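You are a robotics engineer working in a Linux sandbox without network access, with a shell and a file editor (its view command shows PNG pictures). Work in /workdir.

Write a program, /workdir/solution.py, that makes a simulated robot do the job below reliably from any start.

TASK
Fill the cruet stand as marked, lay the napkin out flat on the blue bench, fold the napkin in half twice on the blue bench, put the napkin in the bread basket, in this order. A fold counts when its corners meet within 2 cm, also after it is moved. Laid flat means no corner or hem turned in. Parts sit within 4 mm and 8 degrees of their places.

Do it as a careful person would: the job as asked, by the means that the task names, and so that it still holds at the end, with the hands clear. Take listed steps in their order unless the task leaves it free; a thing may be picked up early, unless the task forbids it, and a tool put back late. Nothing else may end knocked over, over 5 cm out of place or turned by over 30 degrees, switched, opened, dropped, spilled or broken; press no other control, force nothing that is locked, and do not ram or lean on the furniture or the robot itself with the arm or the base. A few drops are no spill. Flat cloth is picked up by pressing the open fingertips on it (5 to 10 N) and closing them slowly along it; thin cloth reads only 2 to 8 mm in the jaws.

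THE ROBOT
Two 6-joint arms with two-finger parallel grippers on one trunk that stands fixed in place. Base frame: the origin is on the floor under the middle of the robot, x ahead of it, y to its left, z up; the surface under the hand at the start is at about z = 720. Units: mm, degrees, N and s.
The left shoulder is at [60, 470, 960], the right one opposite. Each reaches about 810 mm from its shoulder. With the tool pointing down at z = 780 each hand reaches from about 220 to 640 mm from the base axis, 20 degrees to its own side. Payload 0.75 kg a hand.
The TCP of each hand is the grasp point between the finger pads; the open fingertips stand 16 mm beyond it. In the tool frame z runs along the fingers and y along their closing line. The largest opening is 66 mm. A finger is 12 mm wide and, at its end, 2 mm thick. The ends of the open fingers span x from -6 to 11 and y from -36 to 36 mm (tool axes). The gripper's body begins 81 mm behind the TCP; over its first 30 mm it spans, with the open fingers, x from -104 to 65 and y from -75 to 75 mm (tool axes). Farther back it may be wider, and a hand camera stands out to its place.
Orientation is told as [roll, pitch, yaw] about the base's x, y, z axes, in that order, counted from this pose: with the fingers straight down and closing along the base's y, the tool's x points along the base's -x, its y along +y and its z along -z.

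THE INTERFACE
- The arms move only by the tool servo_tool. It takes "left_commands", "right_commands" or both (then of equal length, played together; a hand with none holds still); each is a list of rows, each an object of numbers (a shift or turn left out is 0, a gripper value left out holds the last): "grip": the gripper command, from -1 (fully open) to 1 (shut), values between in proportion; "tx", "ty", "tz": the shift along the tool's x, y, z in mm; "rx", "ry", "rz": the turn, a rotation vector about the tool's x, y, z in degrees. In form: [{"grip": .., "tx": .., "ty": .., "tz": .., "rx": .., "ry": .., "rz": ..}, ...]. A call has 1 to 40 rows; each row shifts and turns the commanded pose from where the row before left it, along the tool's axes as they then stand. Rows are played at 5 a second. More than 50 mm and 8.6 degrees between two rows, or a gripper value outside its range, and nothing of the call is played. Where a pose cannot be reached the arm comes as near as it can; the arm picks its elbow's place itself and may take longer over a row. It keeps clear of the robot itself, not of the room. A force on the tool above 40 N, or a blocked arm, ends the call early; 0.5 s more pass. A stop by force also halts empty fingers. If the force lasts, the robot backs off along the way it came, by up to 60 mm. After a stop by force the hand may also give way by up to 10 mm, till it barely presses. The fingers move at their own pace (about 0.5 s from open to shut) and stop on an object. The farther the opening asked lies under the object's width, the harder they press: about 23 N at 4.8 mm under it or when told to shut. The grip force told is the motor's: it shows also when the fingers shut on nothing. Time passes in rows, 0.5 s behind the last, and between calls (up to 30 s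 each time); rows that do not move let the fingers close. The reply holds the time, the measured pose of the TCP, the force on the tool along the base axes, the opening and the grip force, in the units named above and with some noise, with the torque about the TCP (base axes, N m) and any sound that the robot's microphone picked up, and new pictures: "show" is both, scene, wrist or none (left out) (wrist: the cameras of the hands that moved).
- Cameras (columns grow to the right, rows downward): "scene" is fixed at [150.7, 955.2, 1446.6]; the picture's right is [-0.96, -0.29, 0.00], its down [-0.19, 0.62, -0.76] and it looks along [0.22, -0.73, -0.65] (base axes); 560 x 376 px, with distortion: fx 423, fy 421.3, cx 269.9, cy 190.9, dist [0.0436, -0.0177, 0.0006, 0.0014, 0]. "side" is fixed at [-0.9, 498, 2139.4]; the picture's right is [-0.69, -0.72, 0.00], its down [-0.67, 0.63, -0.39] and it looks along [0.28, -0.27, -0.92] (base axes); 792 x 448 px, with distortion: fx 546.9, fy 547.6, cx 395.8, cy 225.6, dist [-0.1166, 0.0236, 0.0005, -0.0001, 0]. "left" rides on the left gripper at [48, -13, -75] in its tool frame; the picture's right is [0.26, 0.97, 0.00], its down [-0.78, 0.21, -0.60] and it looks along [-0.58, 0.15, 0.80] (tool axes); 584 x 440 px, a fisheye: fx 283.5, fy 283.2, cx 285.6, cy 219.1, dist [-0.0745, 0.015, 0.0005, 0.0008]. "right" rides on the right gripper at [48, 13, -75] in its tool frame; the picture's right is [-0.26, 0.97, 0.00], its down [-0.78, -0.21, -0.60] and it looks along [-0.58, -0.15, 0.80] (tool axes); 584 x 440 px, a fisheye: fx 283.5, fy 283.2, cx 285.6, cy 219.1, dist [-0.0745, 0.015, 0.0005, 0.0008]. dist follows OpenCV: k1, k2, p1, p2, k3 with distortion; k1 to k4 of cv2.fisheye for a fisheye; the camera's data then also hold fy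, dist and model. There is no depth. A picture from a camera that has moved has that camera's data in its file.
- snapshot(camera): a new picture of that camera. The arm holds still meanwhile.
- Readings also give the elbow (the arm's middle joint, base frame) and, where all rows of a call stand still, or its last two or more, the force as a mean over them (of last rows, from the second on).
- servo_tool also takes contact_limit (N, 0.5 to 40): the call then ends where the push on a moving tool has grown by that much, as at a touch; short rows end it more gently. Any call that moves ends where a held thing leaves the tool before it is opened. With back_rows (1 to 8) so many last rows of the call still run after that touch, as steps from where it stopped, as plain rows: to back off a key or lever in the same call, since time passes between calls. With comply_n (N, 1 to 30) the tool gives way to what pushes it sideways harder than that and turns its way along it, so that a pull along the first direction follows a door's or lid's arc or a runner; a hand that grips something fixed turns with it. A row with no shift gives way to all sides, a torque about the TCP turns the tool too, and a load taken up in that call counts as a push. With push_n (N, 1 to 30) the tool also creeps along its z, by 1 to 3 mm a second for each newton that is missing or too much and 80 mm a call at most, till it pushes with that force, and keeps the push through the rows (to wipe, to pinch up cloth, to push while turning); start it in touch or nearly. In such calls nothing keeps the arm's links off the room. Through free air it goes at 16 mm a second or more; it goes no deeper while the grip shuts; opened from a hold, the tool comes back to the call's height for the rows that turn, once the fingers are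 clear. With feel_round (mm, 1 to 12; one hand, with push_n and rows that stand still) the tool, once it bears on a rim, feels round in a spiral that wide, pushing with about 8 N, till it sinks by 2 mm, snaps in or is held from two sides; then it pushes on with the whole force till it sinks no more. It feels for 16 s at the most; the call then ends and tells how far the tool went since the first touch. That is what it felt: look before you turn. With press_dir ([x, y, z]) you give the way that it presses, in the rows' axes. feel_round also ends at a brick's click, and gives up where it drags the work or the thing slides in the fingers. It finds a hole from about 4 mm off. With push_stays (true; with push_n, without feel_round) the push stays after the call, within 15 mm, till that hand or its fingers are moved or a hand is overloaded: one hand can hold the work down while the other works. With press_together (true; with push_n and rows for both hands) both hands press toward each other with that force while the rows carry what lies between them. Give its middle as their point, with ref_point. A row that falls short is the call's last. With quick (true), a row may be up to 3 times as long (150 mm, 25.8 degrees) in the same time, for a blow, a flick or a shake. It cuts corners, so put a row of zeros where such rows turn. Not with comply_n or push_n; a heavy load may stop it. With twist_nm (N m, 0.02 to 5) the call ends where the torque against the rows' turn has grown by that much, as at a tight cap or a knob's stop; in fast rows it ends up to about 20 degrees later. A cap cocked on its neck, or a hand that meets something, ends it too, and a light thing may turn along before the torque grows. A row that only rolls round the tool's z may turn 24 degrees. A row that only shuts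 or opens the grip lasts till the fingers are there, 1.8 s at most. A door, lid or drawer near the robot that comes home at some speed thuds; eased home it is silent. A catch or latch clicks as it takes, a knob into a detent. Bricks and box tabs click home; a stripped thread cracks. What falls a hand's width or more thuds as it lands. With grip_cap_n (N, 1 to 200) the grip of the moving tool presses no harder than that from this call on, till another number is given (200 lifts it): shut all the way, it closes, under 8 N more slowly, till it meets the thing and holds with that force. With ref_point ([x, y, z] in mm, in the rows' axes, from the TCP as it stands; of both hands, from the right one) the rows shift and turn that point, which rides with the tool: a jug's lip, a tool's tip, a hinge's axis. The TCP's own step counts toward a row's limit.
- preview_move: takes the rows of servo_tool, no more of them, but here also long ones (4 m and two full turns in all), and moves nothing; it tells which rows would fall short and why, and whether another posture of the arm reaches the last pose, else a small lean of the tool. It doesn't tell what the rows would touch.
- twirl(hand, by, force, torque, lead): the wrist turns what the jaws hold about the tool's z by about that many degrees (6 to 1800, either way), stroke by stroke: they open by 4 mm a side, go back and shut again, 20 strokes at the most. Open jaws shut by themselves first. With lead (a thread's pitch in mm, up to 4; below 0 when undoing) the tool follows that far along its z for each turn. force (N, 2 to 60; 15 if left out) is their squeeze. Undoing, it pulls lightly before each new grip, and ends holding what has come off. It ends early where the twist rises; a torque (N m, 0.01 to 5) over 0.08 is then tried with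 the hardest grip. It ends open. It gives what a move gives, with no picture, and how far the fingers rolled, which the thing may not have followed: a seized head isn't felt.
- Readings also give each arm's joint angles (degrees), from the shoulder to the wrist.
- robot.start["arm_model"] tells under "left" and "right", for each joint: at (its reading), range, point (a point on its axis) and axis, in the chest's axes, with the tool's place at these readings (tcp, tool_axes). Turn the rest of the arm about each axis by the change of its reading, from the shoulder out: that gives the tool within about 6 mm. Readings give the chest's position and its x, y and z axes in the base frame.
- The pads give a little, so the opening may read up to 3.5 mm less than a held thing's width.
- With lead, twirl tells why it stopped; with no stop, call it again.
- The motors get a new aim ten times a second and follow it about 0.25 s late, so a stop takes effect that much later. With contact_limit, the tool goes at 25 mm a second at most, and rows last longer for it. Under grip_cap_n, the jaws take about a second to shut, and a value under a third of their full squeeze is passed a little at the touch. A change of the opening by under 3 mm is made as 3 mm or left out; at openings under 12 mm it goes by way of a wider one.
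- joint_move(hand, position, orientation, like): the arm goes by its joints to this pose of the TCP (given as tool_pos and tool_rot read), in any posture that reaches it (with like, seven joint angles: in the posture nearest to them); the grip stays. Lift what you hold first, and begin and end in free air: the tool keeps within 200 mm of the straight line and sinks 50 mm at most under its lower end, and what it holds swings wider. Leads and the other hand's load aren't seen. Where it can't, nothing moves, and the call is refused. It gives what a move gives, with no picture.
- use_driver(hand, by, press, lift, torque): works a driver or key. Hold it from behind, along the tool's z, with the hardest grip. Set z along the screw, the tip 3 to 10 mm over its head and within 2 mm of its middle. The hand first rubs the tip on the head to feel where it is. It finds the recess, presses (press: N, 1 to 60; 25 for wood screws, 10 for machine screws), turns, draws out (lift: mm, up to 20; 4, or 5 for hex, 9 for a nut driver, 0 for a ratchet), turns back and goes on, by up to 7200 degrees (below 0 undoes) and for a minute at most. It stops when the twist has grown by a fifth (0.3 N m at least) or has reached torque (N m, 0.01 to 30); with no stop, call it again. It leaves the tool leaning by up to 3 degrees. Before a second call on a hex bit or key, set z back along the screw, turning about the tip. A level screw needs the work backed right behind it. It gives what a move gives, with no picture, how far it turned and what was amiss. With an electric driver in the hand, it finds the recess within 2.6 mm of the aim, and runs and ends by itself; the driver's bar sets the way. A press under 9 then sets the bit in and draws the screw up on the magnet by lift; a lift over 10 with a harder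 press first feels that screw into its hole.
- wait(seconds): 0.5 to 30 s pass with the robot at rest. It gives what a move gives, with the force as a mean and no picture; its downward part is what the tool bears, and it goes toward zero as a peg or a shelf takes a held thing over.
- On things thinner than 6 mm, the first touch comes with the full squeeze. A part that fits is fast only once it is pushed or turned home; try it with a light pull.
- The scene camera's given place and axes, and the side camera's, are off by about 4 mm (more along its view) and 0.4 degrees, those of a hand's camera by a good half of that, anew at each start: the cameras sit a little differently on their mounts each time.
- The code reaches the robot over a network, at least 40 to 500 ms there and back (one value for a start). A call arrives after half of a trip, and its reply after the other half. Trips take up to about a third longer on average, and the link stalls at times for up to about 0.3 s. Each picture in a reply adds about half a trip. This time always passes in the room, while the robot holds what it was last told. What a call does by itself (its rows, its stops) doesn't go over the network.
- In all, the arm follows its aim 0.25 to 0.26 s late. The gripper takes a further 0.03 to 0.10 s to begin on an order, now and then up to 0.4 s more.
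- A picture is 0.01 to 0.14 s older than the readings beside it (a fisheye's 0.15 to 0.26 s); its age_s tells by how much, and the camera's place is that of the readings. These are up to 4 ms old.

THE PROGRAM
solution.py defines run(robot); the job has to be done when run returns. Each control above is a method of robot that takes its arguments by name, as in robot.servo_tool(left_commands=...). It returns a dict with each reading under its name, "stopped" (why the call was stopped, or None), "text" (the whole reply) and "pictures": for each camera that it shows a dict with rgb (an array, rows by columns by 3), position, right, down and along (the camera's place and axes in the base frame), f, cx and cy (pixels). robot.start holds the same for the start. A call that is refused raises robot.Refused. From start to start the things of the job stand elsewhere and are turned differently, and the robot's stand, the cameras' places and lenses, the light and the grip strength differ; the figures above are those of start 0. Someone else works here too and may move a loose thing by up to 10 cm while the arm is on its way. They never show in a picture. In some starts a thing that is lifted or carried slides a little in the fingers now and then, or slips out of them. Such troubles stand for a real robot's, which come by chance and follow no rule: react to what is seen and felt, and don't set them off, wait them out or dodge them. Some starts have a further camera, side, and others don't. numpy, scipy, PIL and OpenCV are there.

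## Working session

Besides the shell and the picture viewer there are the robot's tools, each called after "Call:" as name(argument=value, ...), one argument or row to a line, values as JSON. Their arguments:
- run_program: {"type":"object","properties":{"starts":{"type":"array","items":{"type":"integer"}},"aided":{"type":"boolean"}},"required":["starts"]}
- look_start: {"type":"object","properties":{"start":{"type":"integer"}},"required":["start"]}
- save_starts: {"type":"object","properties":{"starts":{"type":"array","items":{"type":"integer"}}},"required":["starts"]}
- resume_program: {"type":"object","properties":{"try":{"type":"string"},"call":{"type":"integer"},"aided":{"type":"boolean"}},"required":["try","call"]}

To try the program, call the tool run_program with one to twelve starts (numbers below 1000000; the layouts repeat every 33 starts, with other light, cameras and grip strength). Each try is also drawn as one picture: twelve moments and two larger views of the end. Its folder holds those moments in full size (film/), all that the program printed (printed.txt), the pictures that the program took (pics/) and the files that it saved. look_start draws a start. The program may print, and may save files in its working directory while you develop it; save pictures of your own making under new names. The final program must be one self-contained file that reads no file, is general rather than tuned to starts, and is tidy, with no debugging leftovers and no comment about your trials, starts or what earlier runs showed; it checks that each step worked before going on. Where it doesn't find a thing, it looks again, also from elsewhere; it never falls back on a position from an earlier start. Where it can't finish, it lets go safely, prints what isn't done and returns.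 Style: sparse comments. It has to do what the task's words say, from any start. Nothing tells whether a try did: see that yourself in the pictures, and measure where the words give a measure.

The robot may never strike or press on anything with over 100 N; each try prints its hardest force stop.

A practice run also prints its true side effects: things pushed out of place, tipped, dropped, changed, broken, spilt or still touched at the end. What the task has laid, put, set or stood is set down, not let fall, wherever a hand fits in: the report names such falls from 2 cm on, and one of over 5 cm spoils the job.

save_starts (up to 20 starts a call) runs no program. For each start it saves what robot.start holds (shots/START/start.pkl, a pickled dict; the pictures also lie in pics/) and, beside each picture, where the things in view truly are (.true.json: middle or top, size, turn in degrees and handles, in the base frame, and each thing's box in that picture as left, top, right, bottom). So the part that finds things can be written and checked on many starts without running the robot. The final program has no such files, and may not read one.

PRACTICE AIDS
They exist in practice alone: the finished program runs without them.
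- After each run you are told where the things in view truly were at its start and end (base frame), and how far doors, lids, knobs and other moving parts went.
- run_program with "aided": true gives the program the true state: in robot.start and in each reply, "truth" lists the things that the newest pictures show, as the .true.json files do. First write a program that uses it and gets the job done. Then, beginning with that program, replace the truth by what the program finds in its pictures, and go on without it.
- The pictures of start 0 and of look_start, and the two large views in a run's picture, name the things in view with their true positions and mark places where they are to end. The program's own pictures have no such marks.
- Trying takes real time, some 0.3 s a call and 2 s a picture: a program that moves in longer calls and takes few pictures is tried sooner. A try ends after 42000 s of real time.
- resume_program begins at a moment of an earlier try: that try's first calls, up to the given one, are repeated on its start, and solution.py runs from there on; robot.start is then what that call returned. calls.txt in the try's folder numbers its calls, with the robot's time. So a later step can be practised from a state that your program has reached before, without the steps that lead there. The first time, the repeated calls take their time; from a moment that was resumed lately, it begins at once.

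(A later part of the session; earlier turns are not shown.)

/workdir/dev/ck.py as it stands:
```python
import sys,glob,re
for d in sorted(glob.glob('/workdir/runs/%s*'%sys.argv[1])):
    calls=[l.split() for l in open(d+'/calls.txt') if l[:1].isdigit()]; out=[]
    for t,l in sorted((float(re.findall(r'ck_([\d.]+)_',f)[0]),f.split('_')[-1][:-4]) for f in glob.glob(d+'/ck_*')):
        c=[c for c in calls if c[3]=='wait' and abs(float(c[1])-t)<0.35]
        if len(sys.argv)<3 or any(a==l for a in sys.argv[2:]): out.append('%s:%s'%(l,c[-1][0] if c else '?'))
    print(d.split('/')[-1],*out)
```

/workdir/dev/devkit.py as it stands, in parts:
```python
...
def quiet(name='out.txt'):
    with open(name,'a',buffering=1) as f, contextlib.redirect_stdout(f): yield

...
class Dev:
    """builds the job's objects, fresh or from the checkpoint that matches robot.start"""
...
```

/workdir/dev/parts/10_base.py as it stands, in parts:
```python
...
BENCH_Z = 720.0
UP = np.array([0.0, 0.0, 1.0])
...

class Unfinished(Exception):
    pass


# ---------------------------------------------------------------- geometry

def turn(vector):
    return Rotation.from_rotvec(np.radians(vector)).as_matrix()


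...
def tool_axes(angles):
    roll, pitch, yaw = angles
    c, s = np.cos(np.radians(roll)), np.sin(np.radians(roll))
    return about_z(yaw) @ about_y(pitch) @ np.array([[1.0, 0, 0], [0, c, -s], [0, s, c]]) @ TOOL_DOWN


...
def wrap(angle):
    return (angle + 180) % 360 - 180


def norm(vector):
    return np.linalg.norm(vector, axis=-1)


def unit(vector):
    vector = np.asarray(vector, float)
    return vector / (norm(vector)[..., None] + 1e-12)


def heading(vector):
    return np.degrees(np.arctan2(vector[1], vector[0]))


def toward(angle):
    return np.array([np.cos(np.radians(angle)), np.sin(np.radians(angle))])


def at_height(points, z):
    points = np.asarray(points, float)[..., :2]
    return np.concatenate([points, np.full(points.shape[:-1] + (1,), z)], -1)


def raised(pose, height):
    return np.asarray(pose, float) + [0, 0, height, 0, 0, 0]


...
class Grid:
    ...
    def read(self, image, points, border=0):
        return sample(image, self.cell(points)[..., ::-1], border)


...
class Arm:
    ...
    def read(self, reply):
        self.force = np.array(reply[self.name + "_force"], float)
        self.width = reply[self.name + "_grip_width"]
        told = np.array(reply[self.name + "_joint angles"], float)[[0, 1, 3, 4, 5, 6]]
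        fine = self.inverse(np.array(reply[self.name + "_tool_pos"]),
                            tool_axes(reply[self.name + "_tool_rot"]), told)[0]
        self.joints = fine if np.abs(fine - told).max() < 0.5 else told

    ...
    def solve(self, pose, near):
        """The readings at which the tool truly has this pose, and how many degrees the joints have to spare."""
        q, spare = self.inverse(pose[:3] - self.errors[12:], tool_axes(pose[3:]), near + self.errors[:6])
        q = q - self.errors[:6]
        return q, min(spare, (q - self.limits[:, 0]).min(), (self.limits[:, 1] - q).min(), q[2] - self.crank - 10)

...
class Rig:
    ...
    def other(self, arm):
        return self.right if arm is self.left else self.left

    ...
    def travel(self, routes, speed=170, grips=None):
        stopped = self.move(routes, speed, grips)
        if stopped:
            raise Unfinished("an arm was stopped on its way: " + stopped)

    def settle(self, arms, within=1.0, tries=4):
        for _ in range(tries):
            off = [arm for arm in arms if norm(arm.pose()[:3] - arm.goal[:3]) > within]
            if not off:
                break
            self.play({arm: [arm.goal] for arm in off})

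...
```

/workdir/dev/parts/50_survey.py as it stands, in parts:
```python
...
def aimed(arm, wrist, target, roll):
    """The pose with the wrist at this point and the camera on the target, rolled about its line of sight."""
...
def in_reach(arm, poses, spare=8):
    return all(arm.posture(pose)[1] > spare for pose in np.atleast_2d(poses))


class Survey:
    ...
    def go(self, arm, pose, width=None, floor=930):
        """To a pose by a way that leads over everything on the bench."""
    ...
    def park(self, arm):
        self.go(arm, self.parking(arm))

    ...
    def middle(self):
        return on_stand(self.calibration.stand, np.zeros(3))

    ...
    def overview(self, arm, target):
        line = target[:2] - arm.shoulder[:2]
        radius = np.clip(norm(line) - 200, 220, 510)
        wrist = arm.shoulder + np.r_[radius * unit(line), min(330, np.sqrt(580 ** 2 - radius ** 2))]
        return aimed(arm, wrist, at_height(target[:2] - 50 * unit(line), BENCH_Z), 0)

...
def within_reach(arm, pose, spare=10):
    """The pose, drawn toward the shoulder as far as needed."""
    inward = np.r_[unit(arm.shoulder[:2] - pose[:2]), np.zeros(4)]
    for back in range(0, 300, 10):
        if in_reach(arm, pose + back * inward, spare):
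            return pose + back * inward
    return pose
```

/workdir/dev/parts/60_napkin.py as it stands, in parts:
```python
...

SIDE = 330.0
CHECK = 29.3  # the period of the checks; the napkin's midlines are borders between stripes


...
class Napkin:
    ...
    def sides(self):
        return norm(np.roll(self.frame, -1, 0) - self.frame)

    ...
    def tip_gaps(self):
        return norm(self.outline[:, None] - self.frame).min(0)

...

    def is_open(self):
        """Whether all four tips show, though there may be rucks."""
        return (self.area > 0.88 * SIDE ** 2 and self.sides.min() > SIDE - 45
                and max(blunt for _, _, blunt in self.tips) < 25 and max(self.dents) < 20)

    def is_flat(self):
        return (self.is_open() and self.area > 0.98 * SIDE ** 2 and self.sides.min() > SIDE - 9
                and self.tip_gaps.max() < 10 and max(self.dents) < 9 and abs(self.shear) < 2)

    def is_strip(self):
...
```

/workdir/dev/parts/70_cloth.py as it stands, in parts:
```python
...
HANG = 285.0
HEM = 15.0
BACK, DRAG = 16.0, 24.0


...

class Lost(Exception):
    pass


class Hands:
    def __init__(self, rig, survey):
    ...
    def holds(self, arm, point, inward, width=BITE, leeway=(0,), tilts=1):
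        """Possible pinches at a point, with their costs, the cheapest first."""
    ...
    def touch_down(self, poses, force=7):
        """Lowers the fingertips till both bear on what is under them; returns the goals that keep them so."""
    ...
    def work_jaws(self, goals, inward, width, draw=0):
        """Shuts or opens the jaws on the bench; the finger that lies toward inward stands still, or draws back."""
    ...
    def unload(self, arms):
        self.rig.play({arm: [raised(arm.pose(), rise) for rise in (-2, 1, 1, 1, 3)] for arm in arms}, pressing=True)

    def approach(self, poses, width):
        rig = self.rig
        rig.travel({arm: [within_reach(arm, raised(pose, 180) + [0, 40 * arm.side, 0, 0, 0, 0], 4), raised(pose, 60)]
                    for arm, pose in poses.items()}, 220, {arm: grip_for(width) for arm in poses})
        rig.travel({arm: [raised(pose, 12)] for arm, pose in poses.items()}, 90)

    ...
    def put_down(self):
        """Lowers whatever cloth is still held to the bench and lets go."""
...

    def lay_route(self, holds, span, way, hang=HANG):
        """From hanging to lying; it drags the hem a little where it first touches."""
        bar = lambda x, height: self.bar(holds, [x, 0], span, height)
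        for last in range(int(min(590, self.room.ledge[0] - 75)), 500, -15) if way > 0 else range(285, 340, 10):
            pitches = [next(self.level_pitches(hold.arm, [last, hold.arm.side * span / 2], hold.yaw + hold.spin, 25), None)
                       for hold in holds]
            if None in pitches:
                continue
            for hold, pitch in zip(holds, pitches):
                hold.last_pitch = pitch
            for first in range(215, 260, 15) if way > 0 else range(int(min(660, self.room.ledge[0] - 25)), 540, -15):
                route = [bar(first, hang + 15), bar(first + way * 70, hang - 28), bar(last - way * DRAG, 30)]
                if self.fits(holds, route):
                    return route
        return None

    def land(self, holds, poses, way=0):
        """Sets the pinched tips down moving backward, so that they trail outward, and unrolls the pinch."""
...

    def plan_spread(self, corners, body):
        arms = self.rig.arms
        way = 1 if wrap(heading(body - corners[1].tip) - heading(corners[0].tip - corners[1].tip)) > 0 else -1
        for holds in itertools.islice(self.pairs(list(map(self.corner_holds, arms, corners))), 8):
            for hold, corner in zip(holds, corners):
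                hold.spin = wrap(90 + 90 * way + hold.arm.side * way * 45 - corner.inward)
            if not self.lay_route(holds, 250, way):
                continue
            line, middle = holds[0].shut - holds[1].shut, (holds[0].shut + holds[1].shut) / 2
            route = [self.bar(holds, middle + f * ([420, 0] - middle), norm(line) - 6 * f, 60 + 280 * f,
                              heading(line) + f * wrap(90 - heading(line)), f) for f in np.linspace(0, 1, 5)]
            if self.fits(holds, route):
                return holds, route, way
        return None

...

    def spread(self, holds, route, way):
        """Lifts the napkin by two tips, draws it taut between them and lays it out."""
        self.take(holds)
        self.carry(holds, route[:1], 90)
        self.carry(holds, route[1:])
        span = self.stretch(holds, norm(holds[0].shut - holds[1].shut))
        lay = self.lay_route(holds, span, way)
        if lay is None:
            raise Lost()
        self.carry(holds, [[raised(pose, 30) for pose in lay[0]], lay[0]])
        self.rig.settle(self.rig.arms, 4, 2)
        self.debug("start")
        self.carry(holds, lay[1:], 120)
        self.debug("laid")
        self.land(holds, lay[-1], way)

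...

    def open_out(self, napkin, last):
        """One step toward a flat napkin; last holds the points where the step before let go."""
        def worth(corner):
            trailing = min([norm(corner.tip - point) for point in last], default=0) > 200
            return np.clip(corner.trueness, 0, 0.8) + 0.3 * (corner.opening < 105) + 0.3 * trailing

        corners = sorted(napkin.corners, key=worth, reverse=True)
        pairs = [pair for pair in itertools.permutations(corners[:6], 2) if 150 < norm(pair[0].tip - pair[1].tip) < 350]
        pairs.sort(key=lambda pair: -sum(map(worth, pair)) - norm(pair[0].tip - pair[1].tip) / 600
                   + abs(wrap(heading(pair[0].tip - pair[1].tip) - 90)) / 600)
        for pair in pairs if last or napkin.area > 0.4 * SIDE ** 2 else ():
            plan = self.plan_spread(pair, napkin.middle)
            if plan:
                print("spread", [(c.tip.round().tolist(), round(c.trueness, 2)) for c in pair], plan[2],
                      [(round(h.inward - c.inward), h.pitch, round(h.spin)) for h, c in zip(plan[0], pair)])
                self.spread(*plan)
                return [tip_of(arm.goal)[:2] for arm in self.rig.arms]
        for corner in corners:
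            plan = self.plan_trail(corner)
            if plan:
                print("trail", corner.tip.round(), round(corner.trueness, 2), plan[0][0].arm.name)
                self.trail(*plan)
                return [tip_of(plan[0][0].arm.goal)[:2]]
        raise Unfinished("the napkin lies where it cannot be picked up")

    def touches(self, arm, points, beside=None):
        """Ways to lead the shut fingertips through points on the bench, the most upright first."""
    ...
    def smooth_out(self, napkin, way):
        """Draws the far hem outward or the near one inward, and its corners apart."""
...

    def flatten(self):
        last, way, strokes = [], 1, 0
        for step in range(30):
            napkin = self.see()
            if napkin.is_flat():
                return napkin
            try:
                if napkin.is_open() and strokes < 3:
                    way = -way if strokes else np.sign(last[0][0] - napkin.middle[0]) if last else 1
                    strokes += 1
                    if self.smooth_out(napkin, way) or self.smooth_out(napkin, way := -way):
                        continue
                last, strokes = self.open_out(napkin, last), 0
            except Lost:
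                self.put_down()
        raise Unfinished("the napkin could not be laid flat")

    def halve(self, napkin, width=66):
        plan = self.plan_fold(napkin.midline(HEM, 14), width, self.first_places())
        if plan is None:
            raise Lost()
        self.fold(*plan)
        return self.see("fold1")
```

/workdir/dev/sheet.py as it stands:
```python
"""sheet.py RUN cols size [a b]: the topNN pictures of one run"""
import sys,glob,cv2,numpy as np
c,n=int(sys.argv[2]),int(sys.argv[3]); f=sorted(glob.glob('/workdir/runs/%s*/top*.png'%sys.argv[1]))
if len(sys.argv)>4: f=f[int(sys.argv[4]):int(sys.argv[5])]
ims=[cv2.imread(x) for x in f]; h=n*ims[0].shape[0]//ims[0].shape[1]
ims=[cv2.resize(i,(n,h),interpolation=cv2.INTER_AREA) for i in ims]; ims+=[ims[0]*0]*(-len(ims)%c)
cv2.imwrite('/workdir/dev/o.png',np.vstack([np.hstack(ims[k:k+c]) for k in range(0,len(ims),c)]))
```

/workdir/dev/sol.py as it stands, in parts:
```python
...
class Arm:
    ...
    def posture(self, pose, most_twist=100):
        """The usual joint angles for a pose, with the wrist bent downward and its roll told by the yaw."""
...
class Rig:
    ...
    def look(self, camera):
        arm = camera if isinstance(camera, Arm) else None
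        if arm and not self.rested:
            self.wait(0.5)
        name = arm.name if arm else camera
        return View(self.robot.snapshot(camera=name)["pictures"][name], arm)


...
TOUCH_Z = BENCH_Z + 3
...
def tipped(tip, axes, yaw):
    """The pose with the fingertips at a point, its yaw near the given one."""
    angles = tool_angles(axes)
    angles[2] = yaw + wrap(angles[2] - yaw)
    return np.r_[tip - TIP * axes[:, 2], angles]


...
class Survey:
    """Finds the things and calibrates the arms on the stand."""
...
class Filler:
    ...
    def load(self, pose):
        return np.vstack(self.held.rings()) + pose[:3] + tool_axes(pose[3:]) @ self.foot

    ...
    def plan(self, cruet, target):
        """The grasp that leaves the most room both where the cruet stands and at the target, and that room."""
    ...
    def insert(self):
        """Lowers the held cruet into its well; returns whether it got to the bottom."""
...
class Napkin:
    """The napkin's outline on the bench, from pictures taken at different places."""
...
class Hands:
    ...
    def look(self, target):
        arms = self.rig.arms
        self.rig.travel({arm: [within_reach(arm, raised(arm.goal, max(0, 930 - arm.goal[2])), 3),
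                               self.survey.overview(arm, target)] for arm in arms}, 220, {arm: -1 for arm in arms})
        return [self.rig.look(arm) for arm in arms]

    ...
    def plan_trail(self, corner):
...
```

View /workdir/dev/o.png

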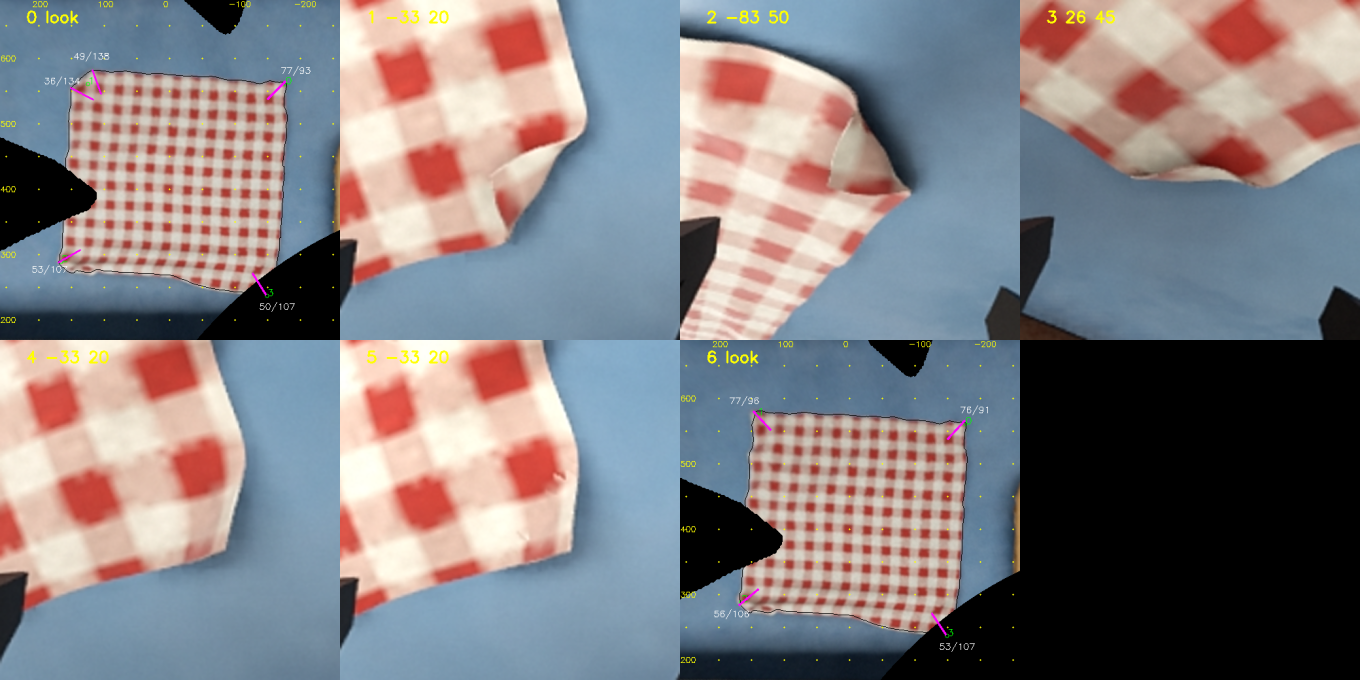

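```bash
cd /workdir
tail -n 32 runs/090_start17/out.txt | cut -c1-420; tail -n 14 runs/090_start17/calls.txt | cut -c1-200; tail -n 12 runs/090_start16/out.txt | cut -c1-300
```

```text
STOP right 1116.1 stopped in row 25 (right hand): the arm was blocked; the commanded pose is now the measure [-3.8 -2.5 -0.9] [ -5.4  33.  120.7]
lost stopped in row 25 (right hand): the arm was blocked; the commanded pose is now the measured one [1.7]
STOP right 1121.0 out of reach [-3.1 -1.8 -1.1] [164.3 -77.2 124.7]
STOP right 1126.5 out of reach [3.4 1.4 1.1] [ 26.3  14.8 -67. ]
Traceback (most recent call last):
  File "/workdir/dev/sol.py", line 2181, in flatten
    last, strokes = self.open_out(napkin, last), 0
                    ~~~~~~~~~~~~~^^^^^^^^^^^^^^
  File "/workdir/dev/sol.py", line 2041, in open_out
    self.trail(*plan)
    ~~~~~~~~~~^^^^^^^
  File "/workdir/dev/sol.py", line 2017, in trail
    self.carry(holds, route[4:], 130)
    ~~~~~~~~~~^^^^^^^^^^^^^^^^^^^^^^^
  File "/workdir/dev/sol.py", line 1884, in carry
    raise Lost()
sol.Lost

During handling of the above exception, another exception occurred:

Traceback (most recent call last):
  File "solution.py", line 15, in run
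    N=H.flatten(); w=(66,56)[(rnd+k)%2]; print('WIDTH',w); N=H.halve(N,w)
  File "/workdir/dev/sol.py", line 2183, in flatten
    self.put_down()
    ~~~~~~~~~~~~~^^
  File "/workdir/dev/sol.py", line 1902, in put_down
    rig.travel({arm: [within_reach(arm, raised(arm.pose(), 70), 3)] for arm in holding})
    ~~~~~~~~~~^^^^^^^^^^^^^^^^^^^^^^^^^^^^^^^^^^^^^^^^^^^^^^^^^^^^^^^^^^^^^^^^^^^^^^^^^^
  File "/workdir/dev/sol.py", line 366, in travel
    raise Unfinished("an arm was stopped on its way: " + stopped)
sol.Unfinished: an arm was stopped on its way: out of reach
597 1094.9 s servo_tool
598 1098.3 s servo_tool
599 1100.4 s servo_tool
600 1102.2 s servo_tool
601 1109.6 s servo_tool
602 1116.1 s servo_tool
603 1117.3 s servo_tool
604 1118.6 s servo_tool
605 1119.8 s servo_tool
606 1121.0 s servo_tool
607 1122.8 s servo_tool
608 1124.1 s servo_tool
609 1125.3 s servo_tool
610 1126.5 s servo_tool
    napkin = self.see()
  File "/workdir/dev/sol.py", line 1794, in see
    napkin = Napkin(self.look(np.array([430.0, 0])), self.room)
                    ~~~~~~~~~^^^^^^^^^^^^^^^^^^^^^^
  File "/workdir/dev/sol.py", line 1789, in look
    self.rig.travel({arm: [within_reach(arm, raised(arm.goal, max(0, 930 - arm.goal[2])), 3),
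    ~~~~~~~~~~~~~~~^^^^^^^^^^^^^^^^^^^^^^^^^^^^^^^^^^^^^^^^^^^^^^^^^^^^^^^^^^^^^^^^^^^^^^^^^^
                           self.survey.overview(arm, target)] for arm in arms}, 220, {arm: -1 for arm in arms})
                           ^^^^^^^^^^^^^^^^^^^^^^^^^^^^^^^^^^^^^^^^^^^^^^^^^^^^^^^^^^^^^^^^^^^^^^^^^^^^^^^^^^^^
  File "/workdir/dev/sol.py", line 366, in travel
    raise Unfinished("an arm was stopped on its way: " + stopped)
sol.Unfinished: an arm was stopped on its way: out of reach
```

```bash
cd /workdir; head -n -32 runs/090_start17/out.txt | tail -n 14 | cut -c1-500; ls runs/090_start17/film | tail -5; cd dev; cat > t1.py <<'E'
import sys; sys.path.insert(0,'/workdir/dev')
from devkit import *
f=glob.glob('/workdir/runs/090_start17/ck_*look.10.pkl')[0]; d=pickle.load(open(f,'rb')); L=pickle.load(open('/workdir/runs/090_start17/look10.pkl','rb'))
g=Rig.__new__(Rig); g.arms=d['arms']; g.left,g.right=g.arms; S=Survey.__new__(Survey); S.rig=g; S.room=d['room']; H=Hands(g,S)
N=Napkin(L['views'],L['room']); print(g.right.errors)
for c in N.corners:
    p=H.plan_trail(c)
    if p:
        a=p[0][0].arm; print(c.tip,a.name)
        for r in p[1]: print('  ',r[0],*a.posture(r[0]))
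E
python3 t1.py
```

```text
pinch [(2.1, array([ 284.2, -153.1,  725.8])), (1.9, array([ 520.7, -138.5,  720.9]))]
span 252.0 [2.5, 1.7]
1021 pic9 look [[580, 137, 1], [282, 152, 1], [249, -165, 1], [528, -164, 1]] 0.93 top 31 shear -6.4 289 312
   seen 0.961 [310. 336. 334. 318.] 0.6 [ 5. 20.  9. 18.] [14.  8.] [17, 51, 17, 32]
spread [([586.0, 134.0], np.float64(0.78)), ([526.0, -188.0], np.float64(0.35))] 1 [(0, -12, 7), (0, 0, 24)]
pinch [(1.3, array([539.4,  99.4, 723.4])), (2.1, array([ 505.3, -133.3,  723. ]))]
STOP left 1053.3 stopped in row 1 (left hand): the held thing left the tool; the commanded pose is now the  [-0.2  0.4  0.6] [-1.4 -0.6  2.6]
STOP right 1053.3 stopped in row 1 (left hand): the held thing left the tool; the commanded pose is now the  [-1.5 -1.9 -1.7] [ 0.5 -0.9  1.2]
lost stopped in row 1 (left hand): the held thing left the tool; the commanded pose is now the measured one [0.0, 2.1]
1068 pic10 look [[461, -58, 6], [371, -129, 1], [401, -176, 18], [398, -90, 19]] 0.17 top 59 gaps [58, 72, 50, 86]
   seen 0.167 [176.  93. 145. 160.]  [29.  4. 11.  9.] [17. 16.] [12, 36, 14, 29]
trail [453. -61.] 0.26 right
pinch [(2.1, array([ 413.4, -105.2,  725.3]))]
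OFF right 1109.6 [ 285.5  137.9 1172.4   36.5  -43.    22.3] [-0.9 -8.1 29.3 -0.8 -0.   1.3] 15 right joints allow a turn about the tool's z of: [140.0, -200.0]
07_565s.png
08_698s.png
09_819s.png
10_1008s.png
11_1127s.png
[-0.1  0.1 -0.4 -0.6  1.7  1.8  1.3  0.   0.4  0.1 -0.3  0.  -0.9 -2.  -3. ]
[ 295. -175.] right
   [ 338.2 -132.7  799.     0.     0.   -45.6] [50.7 30.6 98.2  0.6 50.  94.4] 37.959604420960346
   [ 369.1  -66.3 1039.     0.     0.   -45.6] [ 52.8  34.2  43.2   0.6 101.3  96.4] 21.555352163629724
   [ 394.1   -8.2 1185.4   34.6  -19.3  -10.3] [54.3 24.5 39.1  0.6 76.1 56.6] 17.455878438435526
   [ 285.5  137.9 1172.4   36.5  -43.    22.3] [69.8 32.1 36.8  0.6 55.9 30.7] 15.102281327207464
   [ 342.3   68.9 1076.9   13.8  -26.9   33.8] [62.5 35.3 39.1  0.6 74.3 23.5] 17.412300043436968
   [ 570.  -220.   769.     0.     0.    37.1] [ 26.4  57.9  51.4   0.6  69.4 -12.6] 12.132249145462907
[ 401. -177.] right
   [ 381.2 -119.8  799.     0.     0.    19.2] [47.7 36.4 87.2  0.6 55.1 26.6] 33.59525874181392
   [ 390.   -60.6 1039.     1.6   -2.5   19.1] [ 51.3  36.8  38.7   0.6 100.2  30.3] 17.072654652072558
   [ 394.1   -8.2 1185.4   19.5  -34.4   22. ] [54.3 24.5 39.1  0.6 76.1 24.3] 17.455878438435526
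   [ 285.5  137.9 1172.4   36.5  -43.    22.3] [69.8 32.1 36.8  0.6 55.9 30.7] 15.102281327207464
   [ 342.3   68.9 1076.9   13.8  -26.9   33.8] [62.5 35.3 39.1  0.6 74.3 23.5] 17.412300043436968
   [ 570.  -220.   769.     0.     0.    37.1] [ 26.4  57.9  51.4   0.6  69.4 -12.6] 12.132249145462907
[ 439. -154.] right
   [ 397.8 -109.7  799.     0.     0.    42.9] [47.1 39.5 81.2  0.6 58.   2.2] 30.465170549846505
   [ 397.8  -56.1 1038.9    0.8   -5.9   42.9] [51.  35.9 40.5  0.6 96.3  6.1] 18.835647643474513
   [ 394.1   -8.2 1185.4   11.2  -37.6   36.2] [54.3 24.5 39.1  0.6 76.1 12.4] 17.455878438435526
   [ 285.5  137.9 1172.4   36.5  -43.    22.3] [69.8 32.1 36.8  0.6 55.9 30.7] 15.102281327207464
   [ 342.3   68.9 1076.9   13.8  -26.9   33.8] [62.5 35.3 39.1  0.6 74.3 23.5] 17.412300043436968
   [ 570.  -220.   769.     0.     0.    37.1] [ 26.4  57.9  51.4   0.6  69.4 -12.6] 12.132249145462907
[453. -61.] right
   [ 412.5 -105.9  799.     0.     0.   137.9] [ 46.2  41.8  76.8   0.6  60.1 -93.7] 28.190693552020406
   [ 405.2  -54.2 1038.9   -6.    -0.2  137.9] [ 50.5  38.4  36.1   0.6  98.3 -89.3] 14.41270280299203
   [ 394.1   -8.2 1185.4  -24.   -31.7   94.4] [ 54.3  24.5  39.1   0.6  76.1 -35.1] 17.455878438435374
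   [ 285.5  137.9 1172.4   36.5  -43.    22.3] [69.8 32.1 36.8  0.6 55.9 30.7] 15.102281327207464
   [ 342.3   68.9 1076.9   13.8  -26.9   33.8] [62.5 35.3 39.1  0.6 74.3 23.5] 17.412300043436968
   [ 570.  -220.   769.     0.     0.    37.1] [ 26.4  57.9  51.4   0.6  69.4 -12.6] 12.132249145462907
[377. -35.] right
   [367.3 -94.7 799.    0.    0.  170.8] [  50.9   38.    84.     0.6   56.6 -121.8] 31.953438729369424
   [ 382.7  -48.7 1038.9   -5.3    2.8  170.7] [  52.8   34.6   42.8    0.6   95.3 -120. ] 21.11569345489451
   [ 394.1   -8.2 1185.4  -31.8  -23.9  110.9] [ 54.3  24.5  39.1   0.6  76.1 -51.6] 17.455878438435526
   [ 285.5  137.9 1172.4   36.5  -43.    22.3] [69.8 32.1 36.8  0.6 55.9 30.7] 15.102281327207464
   [ 342.3   68.9 1076.9   13.8  -26.9   33.8] [62.5 35.3 39.1  0.6 74.3 23.5] 17.412300043436968
   [ 570.  -220.   769.     0.     0.    37.1] [ 26.4  57.9  51.4   0.6  69.4 -12.6] 12.132249145462907
[325. -52.] right
   [ 361.7 -100.1  799.     0.     0.   217.3] [  51.    36.8   86.5    0.6   55.4 -168.2] 6.775853993801093
   [ 380.3  -50.7 1039.    -0.8    2.9  217.3] [  52.8   37.5   37.4    0.6  100.7 -166.4] 8.582382378658082
   [ 394.1   -8.2 1185.4  -38.    -9.6  132.1] [ 54.3  24.5  39.1   0.6  76.1 -76.4] 17.455878438435526
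   [ 285.5  137.9 1172.4   34.   -44.8   25.9] [69.8 32.1 36.8  0.6 55.9 27.5] 15.102281327207464
   [ 342.    76.3 1076.4   13.9  -30.2   36.5] [62.9 33.8 42.9  0.6 69.  20.6] 21.23658942229698
   [ 568.7 -181.1  768.9    0.    -6.    40.3] [ 29.5  57.1  53.3   1.9  62.5 -13.2] 12.929574953985139
```

View /workdir/runs/090_start17/film/11_1127s.png

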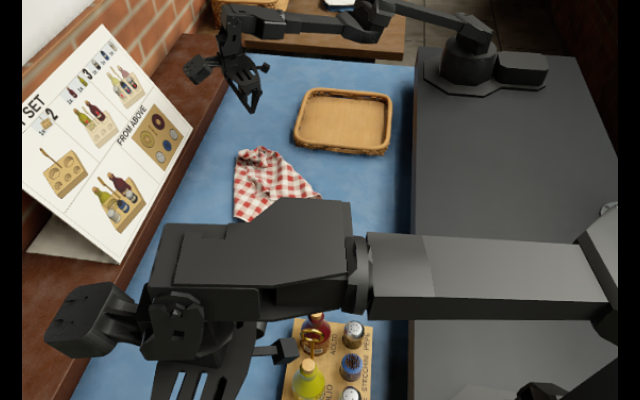

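```bash
cd /workdir; grep -h -A1 -E "pic[0-9]+ (fold1|fold2|stowed)" runs/090_*/out.txt runs/057_*/out.txt | grep -v '^--' | cut -c1-200; grep -c . runs/090_*/out.txt; grep -n -E "WIDTH|fold1" runs/090_*/out.txt | cut -c1-60
```

```text
 875 pic12 fold1 [[262, -101, 1], [263, -102, 3], [592, -80, 1], [592, -58, 1]] 0.5 top 22 gaps [2, 22]
   seen 0.497 [332. 170. 325. 160.]  [7. 7. 4. 1.] [7. 7.] [18, 14, 13, 12]
 962 pic17 fold2 [[586, -67, 13], [586, -78, 5], [590, -78, 3], [590, -57, 1]] 0.26 top 19 gaps [13, 15, 4, 16, 21, 21]
   seen 0.252 [162. 175. 162. 165.]  [3. 5. 1. 4.] [3. 3.] [17, 17, 14, 18]
 909 pic10 fold1 [[590, -38, 1], [587, -32, 1], [257, -68, 2], [268, -71, 1]] 0.48 top 28 gaps [6, 11]
   seen 0.491 [335. 149. 341. 170.]  [10.  6. 11.  5.] [7. 4.] [22, 17, 19, 14]
 772 pic8 fold1 [[243, -75, 7], [574, -62, 8], [591, -43, 1], [263, -74, 1]] 0.51 top 15 shear {(2, 1): [17, 20, -7], (3, 0): [20, 1, -6]}
   seen 0.519 [346. 176. 336. 158.] 0.0 [ 6. 14.  3.  3.] [11.  5.]
 822 pic9 fold2 [[413, -81, 1], [421, -79, 10], [448, -42, 4], [407, -72, 2]] 0.28 top 22 shear {(1, 0): [8, 2, 9], (2, 0): [35, 39, 3], (2, 1): [27, 37, -6], (3, 0): [-6, 9, 1], (3, 1): [-14, 7, -8],
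   seen 0.284 [180. 171. 175. 180.] 4.7 [ 9. 14.  9.  5.] [13. 10.]
 878 pic10 stowed [[382, -221, 1], [429, -461, 7], [438, -414, 7], [407, -456, 12]] 0.25 top 52 shear {(2, 1): [9, 47, 0], (3, 1): [-22, 5, 5], (3, 2): [-31, -42, 5]}
   seen 0.252 [225.  45. 246. 215.] -21.1 [ 3. 13.  1. 24.] [11. 24.]
1406 pic23 fold1 [[256, -84, 1], [259, -85, 6], [586, -62, 4], [588, -60, 1]] 0.5 top 13 shear {(1, 0): [3, -1, 5], (3, 2): [2, 2, -3]}
   seen 0.511 [336. 167. 336. 165.] -0.1 [5. 7. 0. 3.] [5. 3.]
1441 pic24 fold2 [[455, -76, 3], [442, -76, 1], [466, -69, 6], [490, -41, 1]] 0.29 top 26 shear {(1, 0): [-13, 0, -2], (2, 0): [11, 7, 3], (2, 1): [24, 7, 5], (3, 0): [35, 34, -2], (3, 1): [48, 34, 0]
   seen 0.238 [149. 170. 196. 180.] 11.3 [9. 7. 0. 3.] [78. 25.]
1490 pic25 stowed [[446, -217, 3], [443, -230, 0], [492, -460, 12], [504, -421, 7]] 0.32 top 41 shear {(1, 0): [-3, -13, -3], (3, 2): [12, 39, -5]}
   seen 0.303 [235. 262. 132. 145.] -24.4 [ 1. 21.  2.  2.] [ 8. 13.]
runs/090_start10/out.txt:251
runs/090_start11/out.txt:314
runs/090_start14/out.txt:310
runs/090_start16/out.txt:120
runs/090_start17/out.txt:168
runs/090_start2/out.txt:198
runs/090_start10/out.txt:248:    N=H.flatten(); w=(66,56)[(r
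runs/090_start11/out.txt:141:WIDTH 56
runs/090_start11/out.txt:147: 875 pic12 fold1 [[262, -101, 1
runs/090_start11/out.txt:311:    N=H.flatten(); w=(66,56)[(r
runs/090_start14/out.txt:147:WIDTH 66
runs/090_start14/out.txt:152: 909 pic10 fold1 [[590, -38, 1]
runs/090_start14/out.txt:307:    N=H.flatten(); w=(66,56)[(r
runs/090_start16/out.txt:107:    N=H.flatten(); w=(66,56)[(r
runs/090_start17/out.txt:161:    N=H.flatten(); w=(66,56)[(r
```

```bash
cd /workdir/dev; python3 - <<'E'
import re
def sub(f,a,b,n=1):
    s=open('parts/'+f).read(); assert a in s,(f,a); open('parts/'+f,'w').write(s.replace(a,b) if n==0 else s.replace(a,b,n))
sub('10_base.py','''class Unfinished(Exception):
    pass
''','''class Unfinished(Exception):
    """The job cannot be carried on."""


class Mishap(Exception):
    """A move went wrong; the step can be begun again."""
''')
sub('10_base.py','''        q = q - self.errors[:6]
        return q, min(spare,''','''        # a stretched elbow may come back bent the wrong way
        q = q - self.errors[:6] + max(0, self.crank + 12 - q[2]) * np.array([0, -0.5, 1, 0, -0.5, 0])
        return q, min(spare,''')
sub('10_base.py','raise Unfinished("an arm was stopped on its way: " + stopped)','raise Mishap("an arm was stopped on its way: " + stopped)')
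sub('50_survey.py','''        return aimed(arm, wrist, at_height(target[:2] - 50 * unit(line), BENCH_Z), 0)''',
'''        return aimed(arm, wrist, at_height(arm.shoulder[:2] + max(norm(line) - 50, radius + 30) * unit(line), BENCH_Z), 0)''')
sub('70_cloth.py','''class Lost(Exception):
    pass


''','')
for f in ('70_cloth.py','75_scoop.py'):
    s=open('parts/'+f).read().replace('except Lost','except Mishap').replace('raise Lost()','raise Mishap("the napkin could not be carried")'); open('parts/'+f,'w').write(s)
sub('70_cloth.py','''    def lay_route(self, holds, span, way, hang=HANG):
        """From hanging to lying; it drags the hem a little where it first touches."""
        bar = lambda x, height: self.bar(holds, [x, 0], span, height)
        for last in range(int(min(590, self.room.ledge[0] - 75)), 500, -15) if way > 0 else range(285, 340, 10):
''','''    def lay_route(self, holds, span, way, flip):
        """From hanging to lying; it drags the hem a little where it first touches."""
        bar = lambda x, height: self.bar(holds, [x, 0], span, height)
        lasts = range(int(min(590, self.room.ledge[0] - 75)), 500, -15) if way > 0 else range(285, 340, 10)
        for last in lasts:
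''')
sub('70_cloth.py','route = [bar(first, hang + 15), bar(first + way * 70, hang - 28), bar(last - way * DRAG, 30)]',
 'route = [bar(first, HANG + 15), bar(first + way * 70, HANG - 28), bar(last - way * (DRAG + 10 * flip), 30)]')
sub('70_cloth.py','''    def plan_spread(self, corners, body):''','''    def plan_spread(self, corners, body, flip):''')
sub('70_cloth.py','''hold.spin = wrap(90 + 90 * way + hold.arm.side * way * 45 - corner.inward)
            if not self.lay_route(holds, 250, way):''','''hold.spin = wrap(90 + 90 * way + hold.arm.side * way * (FLIP_SPIN if flip else 45) - corner.inward)
            if not self.lay_route(holds, 250, -way if flip else way, flip):''')
sub('70_cloth.py','''                return holds, route, way
''','''                return holds, route, -way if flip else way, flip
''')
sub('70_cloth.py','BACK, DRAG = 16.0, 24.0','BACK, DRAG = 16.0, 24.0\nFLIP_SPIN = 45.0')
sub('70_cloth.py','def spread(self, holds, route, way):','def spread(self, holds, route, way, flip):')
sub('70_cloth.py','lay = self.lay_route(holds, span, way)','lay = self.lay_route(holds, span, way, flip)')
sub('70_cloth.py','self.land(holds, lay[-1], way)','self.land(holds, lay[-1], 0 if flip else way)')
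sub('70_cloth.py','''    def open_out(self, napkin, last):
        """One step toward a flat napkin; last holds the points where the step before let go."""''','''    def open_out(self, napkin, last, flip=False):
        """Lays the napkin out anew, by corners far from the last points; with flip its other face comes up."""''')
sub('70_cloth.py','plan = self.plan_spread(pair, napkin.middle)','plan = self.plan_spread(pair, napkin.middle, flip)')
sub('70_cloth.py','round(c.trueness, 2)) for c in pair], plan[2],','round(float(c.trueness), 2)) for c in pair], plan[2], "FLIP" * flip,')
s=open('parts/70_cloth.py').read()
a=s.index('    def flatten(self):'); b=s.index('    def halve(')
s=s[:a]+'''    def unfurl(self, tip, inward, blunt):
        """Pins the cloth behind a turned-in tip with one finger and wipes the tip outward with the other."""
        start = tip + (blunt / 2 + 12) * inward
        options = [entry for arm in self.rig.arms
                   for entry in self.holds(arm, start - 30 * inward, heading(inward), 66, (0, 15, -15), 3)]
        for _, hold in sorted(options, key=lambda entry: entry[0]):
            arm, way = hold.arm, toward(hold.inward)
            axes = turn(3 * np.cross(UP, np.r_[way, 0])) @ tool_axes(hold.pose(start)[3:])
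            pose = tipped(at_height(hold.point + 30 * way, TOUCH_Z), axes, hold.yaw)
            if in_reach(arm, pose, 3):
                print("unfurl", tip.round(), round(blunt), arm.name, hold.pitch, round(hold.inward - heading(inward)))
                self.survey.park(self.rig.other(arm))
                self.approach({arm: pose}, 0)
                self.rig.settle([arm], 1.5, 3)
                self.work_jaws(self.touch_down({arm: pose}, 4), {arm: way}, 66)
                self.unload([arm])
                self.rig.travel({arm: [within_reach(arm, raised(arm.pose(), 70), 3)]})
                return True
        return False

    def flatten(self, napkin=None):
        last, way, strokes, wiped = [], 1, 0, []
        for step in range(40):
            napkin = self.see() if step or napkin is None else napkin
            if napkin.is_flat():
                return napkin
            try:
                fresh = [tuck for tuck in napkin.tucks(26, 85) if all(norm(tuck[0] - point) > 60 for point in wiped)]
                wiped += [point for point, _, _ in fresh]
                if [tuck for tuck in fresh if self.unfurl(*tuck)]:
                    continue
                if napkin.is_open() and strokes < 3:
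                    way = -way if strokes else np.sign(last[0][0] - napkin.middle[0]) if last else 1
                    strokes += 1
                    if self.smooth_out(napkin, way) or self.smooth_out(napkin, way := -way):
                        continue
                under = [] if napkin.tucks(62, 999) else [point for point, _, _ in napkin.tucks(BLUNT, 62)]
                last, strokes, wiped = self.open_out(napkin, under or last, bool(under)), 0, []
            except Mishap:
                self.put_down()
        raise Unfinished("the napkin could not be laid flat")

'''+s[b:]
open('parts/70_cloth.py','w').write(s)
sub('60_napkin.py','''    def is_open(self):
        """Whether all four tips show, though there may be rucks."""
        return (self.area > 0.88 * SIDE ** 2 and self.sides.min() > SIDE - 45
                and max(blunt for _, _, blunt in self.tips) < 25 and max(self.dents) < 20)

    def is_flat(self):
        return (self.is_open() and self.area > 0.98 * SIDE ** 2 and self.sides.min() > SIDE - 9
                and self.tip_gaps.max() < 10 and max(self.dents) < 9 and abs(self.shear) < 2)
''','''    def tucks(self, least, most):
        """The tips of a nearly open napkin that are so blunt."""
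        return [tip for tip in self.tips if least <= tip[2] < most] if self.area > 0.8 * SIDE ** 2 else []

    def is_open(self):
        """Whether all four tips show, though there may be rucks."""
        return (self.area > 0.88 * SIDE ** 2 and self.sides.min() > SIDE - 45 and not self.tucks(BLUNT, 999)
                and max(self.dents) < 20)

    def is_flat(self):
        return (self.is_open() and self.area > 0.975 * SIDE ** 2 and self.sides.min() > SIDE - 15
                and self.tip_gaps.max() < 15 and max(self.dents) < 14 and abs(self.shear) < 2)
''')
sub('60_napkin.py','SIDE = 330.0\n','SIDE = 330.0\nBLUNT = 29.0  # a tip that is wider than this is turned in\n')
E
sh build.sh; python3 ck.py 090_start1 | cut -c1-900 | grep start14
cat > ../solution.py <<'E'
import sys; sys.path.insert(0,'/workdir/dev')
from devkit import *
import traceback
def run(robot):
    D=Dev(robot); g,S,M,F,H,K=D.g,D.S,D.M,D.F,D.H,D.K
    see=H.see; n=[0]
    def limited(*a):
        n[0]+=1
        if n[0]>12: raise SystemExit
        return see(*a)
    H.see=limited
    with quiet():
      try:
        N=H.flatten(); N=H.halve(N)
      except BaseException: traceback.print_exc(file=sys.stdout)
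E
```

```text
090_start14 filled:336 room:362 look.0:368 look.1:389 look.2:422 look.3:455 look.4:484 look.5:514 look.6:545 look.7:575 look.8:606 look.9:634 fold1.10:658 look.11:664 look.12:697 look.13:730 look.14:763 look.15:778 look.16:792 look.17:808 look.18:837 look.19:852 look.20:866 look.21:880 look.22:914 look.23:943 look.24:972 look.25:988 look.26:1000 look.27:1015 look.28:1046 look.29:1078 look.30:1110 look.31:1139 look.32:1152 look.33:1165 look.34:1179 look.35:1210 look.36:1224 look.37:1238 look.38:1255 look.39:1286 look.40:1314
```

Call:
resume_program(
  try="090_start17",
  call=437,
  aided=true,
)

```text
start 17: the program ran to its end; ended at 1103 s after 156 calls; force stops 0; side effects: none; picture: runs/092_start17/film.png
truly, at the start (base frame, mm): cruet stand middle [279.0, 288.0, 798.0], turned -88.0 degrees; oil flask middle [612.0, 304.0, 783.0], turned -64.0 degrees; vinegar flask middle [606.0, 193.0, 783.0], turned 100.0 degrees; salt shaker middle [554.0, 53.0, 752.0], turned 47.0 degrees; pepper shaker middle [416.0, 221.0, 752.0], turned -60.0 degrees; toothpick pot middle [427.0, 343.0, 753.0], turned -135.0 degrees; napkin middle [313.0, -20.0, 739.0], its own corners [[252.0, -13.0, 739.0], [315.0, -109.0, 722.0], [324.0, 37.0, 755.0], [282.0, 104.0, 721.0]], 21% lying open; blue bench top [440.0, -40.0, 720.0], turned -90.0 degrees; bread basket top [355.0, -360.0, 726.0], turned -90.0 degrees; bread basket middle [355.0, -360.0, 735.0], turned -90.0 degrees
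truly, at the end (base frame, mm): cruet stand middle [303.0, 338.0, 798.0], turned -88.0 degrees; oil flask middle [330.0, 383.0, 791.0], turned -114.0 degrees; vinegar flask middle [332.0, 296.0, 791.0], turned 177.0 degrees; salt shaker middle [265.0, 393.0, 760.0], turned 15.0 degrees; pepper shaker middle [269.0, 281.0, 760.0], turned 86.0 degrees; toothpick pot middle [266.0, 337.0, 761.0], turned -27.0 degrees; napkin middle [418.0, 7.0, 723.0], its own corners [[589.0, -49.0, 721.0], [588.0, -51.0, 724.0], [258.0, -91.0, 726.0], [260.0, -82.0, 721.0]], 49% lying open; blue bench top [440.0, -40.0, 720.0], turned -90.0 degrees; bread basket top [355.0, -360.0, 726.0], turned -90.0 degrees; bread basket middle [355.0, -360.0, 735.0], turned -90.0 degrees
```

```bash
cd /workdir; grep -v -E "^(pinch|span|lags)" runs/092_start17/out.txt | cut -c1-190; cd dev; python3 sheet.py 092 4 340
```

```text
 781 pic0 look [[307, -154, 1], [635, -164, 7], [643, 166, 2], [337, 153, 1]] 0.97 top 9 shear -3.7 317 319
   seen 1.005 [332. 336. 330. 327.] -1.7 [ 3.  2.  3. 19.] [13.  4.] [13, 13, 17, 51]
unfurl [326. 164.] 52 left 0 0
 815 pic1 look [[307, -154, 1], [635, -164, 7], [643, 166, 2], [337, 154, 1]] 0.97 top 8 shear -3.6 317 319
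   seen 1.005 [332. 335. 331. 327.] -1.6 [ 3.  3.  2. 19.] [13.  3.] [12, 16, 17, 52]
spread [([645.0, 167.0], 0.69), ([636.0, -166.0], 0.76)] -1 FLIP [(0, -24, 2), (0, -18, 0)]
OFF left 823.1 [612.9 145.7 797.6  -0.  -24.  -46.9] [-2.7  1.5 -7.6 -0.1  1.  -0.3] 15 left joints allow a turn about the tool's z of: [150.0, -190.0] / right joints allow a turn about the 
 872 pic2 look [[553, -158, 1], [363, -159, 5], [363, 175, 5], [531, 156, 14]] 0.76 top 14 gaps []
   seen 0.789 [256. 330. 260. 339.]  [ 3.  2. 19.  1.] [13.  3.] [14, 12, 51, 10]
spread [([302.0, -162.0], 0.68), ([555.0, -154.0], 0.79)] -1  [(0, -30, -93), (0, 0, -92)]
 942 pic3 look [[239, -152, 2], [297, 76, 10], [554, 35, 2], [548, -132, 14]] 0.77 top 25 gaps []
   seen 0.796 [332. 260. 305. 288.]  [ 2. 19.  3. 20.] [14.  5.] [12, 50, 12, 50]
spread [([243.0, -149.0], 0.63), ([541.0, -155.0], 0.44)] -1  [(-45, -18, -90), (0, 0, -68)]
1007 pic4 look [[250, 150, 1], [576, 133, 1], [563, -196, 7], [250, -166, 20]] 0.97 top 20 shear -3.1 320 323
   seen 1.003 [334. 322. 330. 338.] 0.2 [12.  1.  6.  8.] [8. 4.] [29, 12, 14, 18]
unfurl [ 242. -172.] 30 right -24 0
1035 pic5 look [[250, 149, 1], [576, 133, 1], [563, -196, 7], [242, -171, 18]] 0.97 top 18 shear -1.8 324 325
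   seen 1.001 [334. 322. 330. 337.] -0.1 [7. 1. 6. 8.] [7. 5.] [13, 11, 16, 17]
midline [3. 4.] [1.5 1.6]
fold (array([409.8,  59.8]), 5, array([-0.1,  1. ]), 60) [(87, 0), (87, 0)]
[2.1, 2.1]
OFF left 1093.6 [554.8  99.2 808.8  -6.   -6.7   5.4] [ 2.8 -1.2  9.  -0.3 -0.4 -0.3] 9 left joints allow a turn about the tool's z of: [210.0, -130.0] / right joints allow a turn about the 
1098 pic6 fold1 [[587, -54, 1], [586, -56, 4], [256, -93, 6], [258, -84, 1]] 0.49 top 26 gaps [3, 10]
   seen 0.492 [337. 153. 336. 166.]  [5. 7. 2. 0.] [5. 3.] [12, 16, 13, 13]
```

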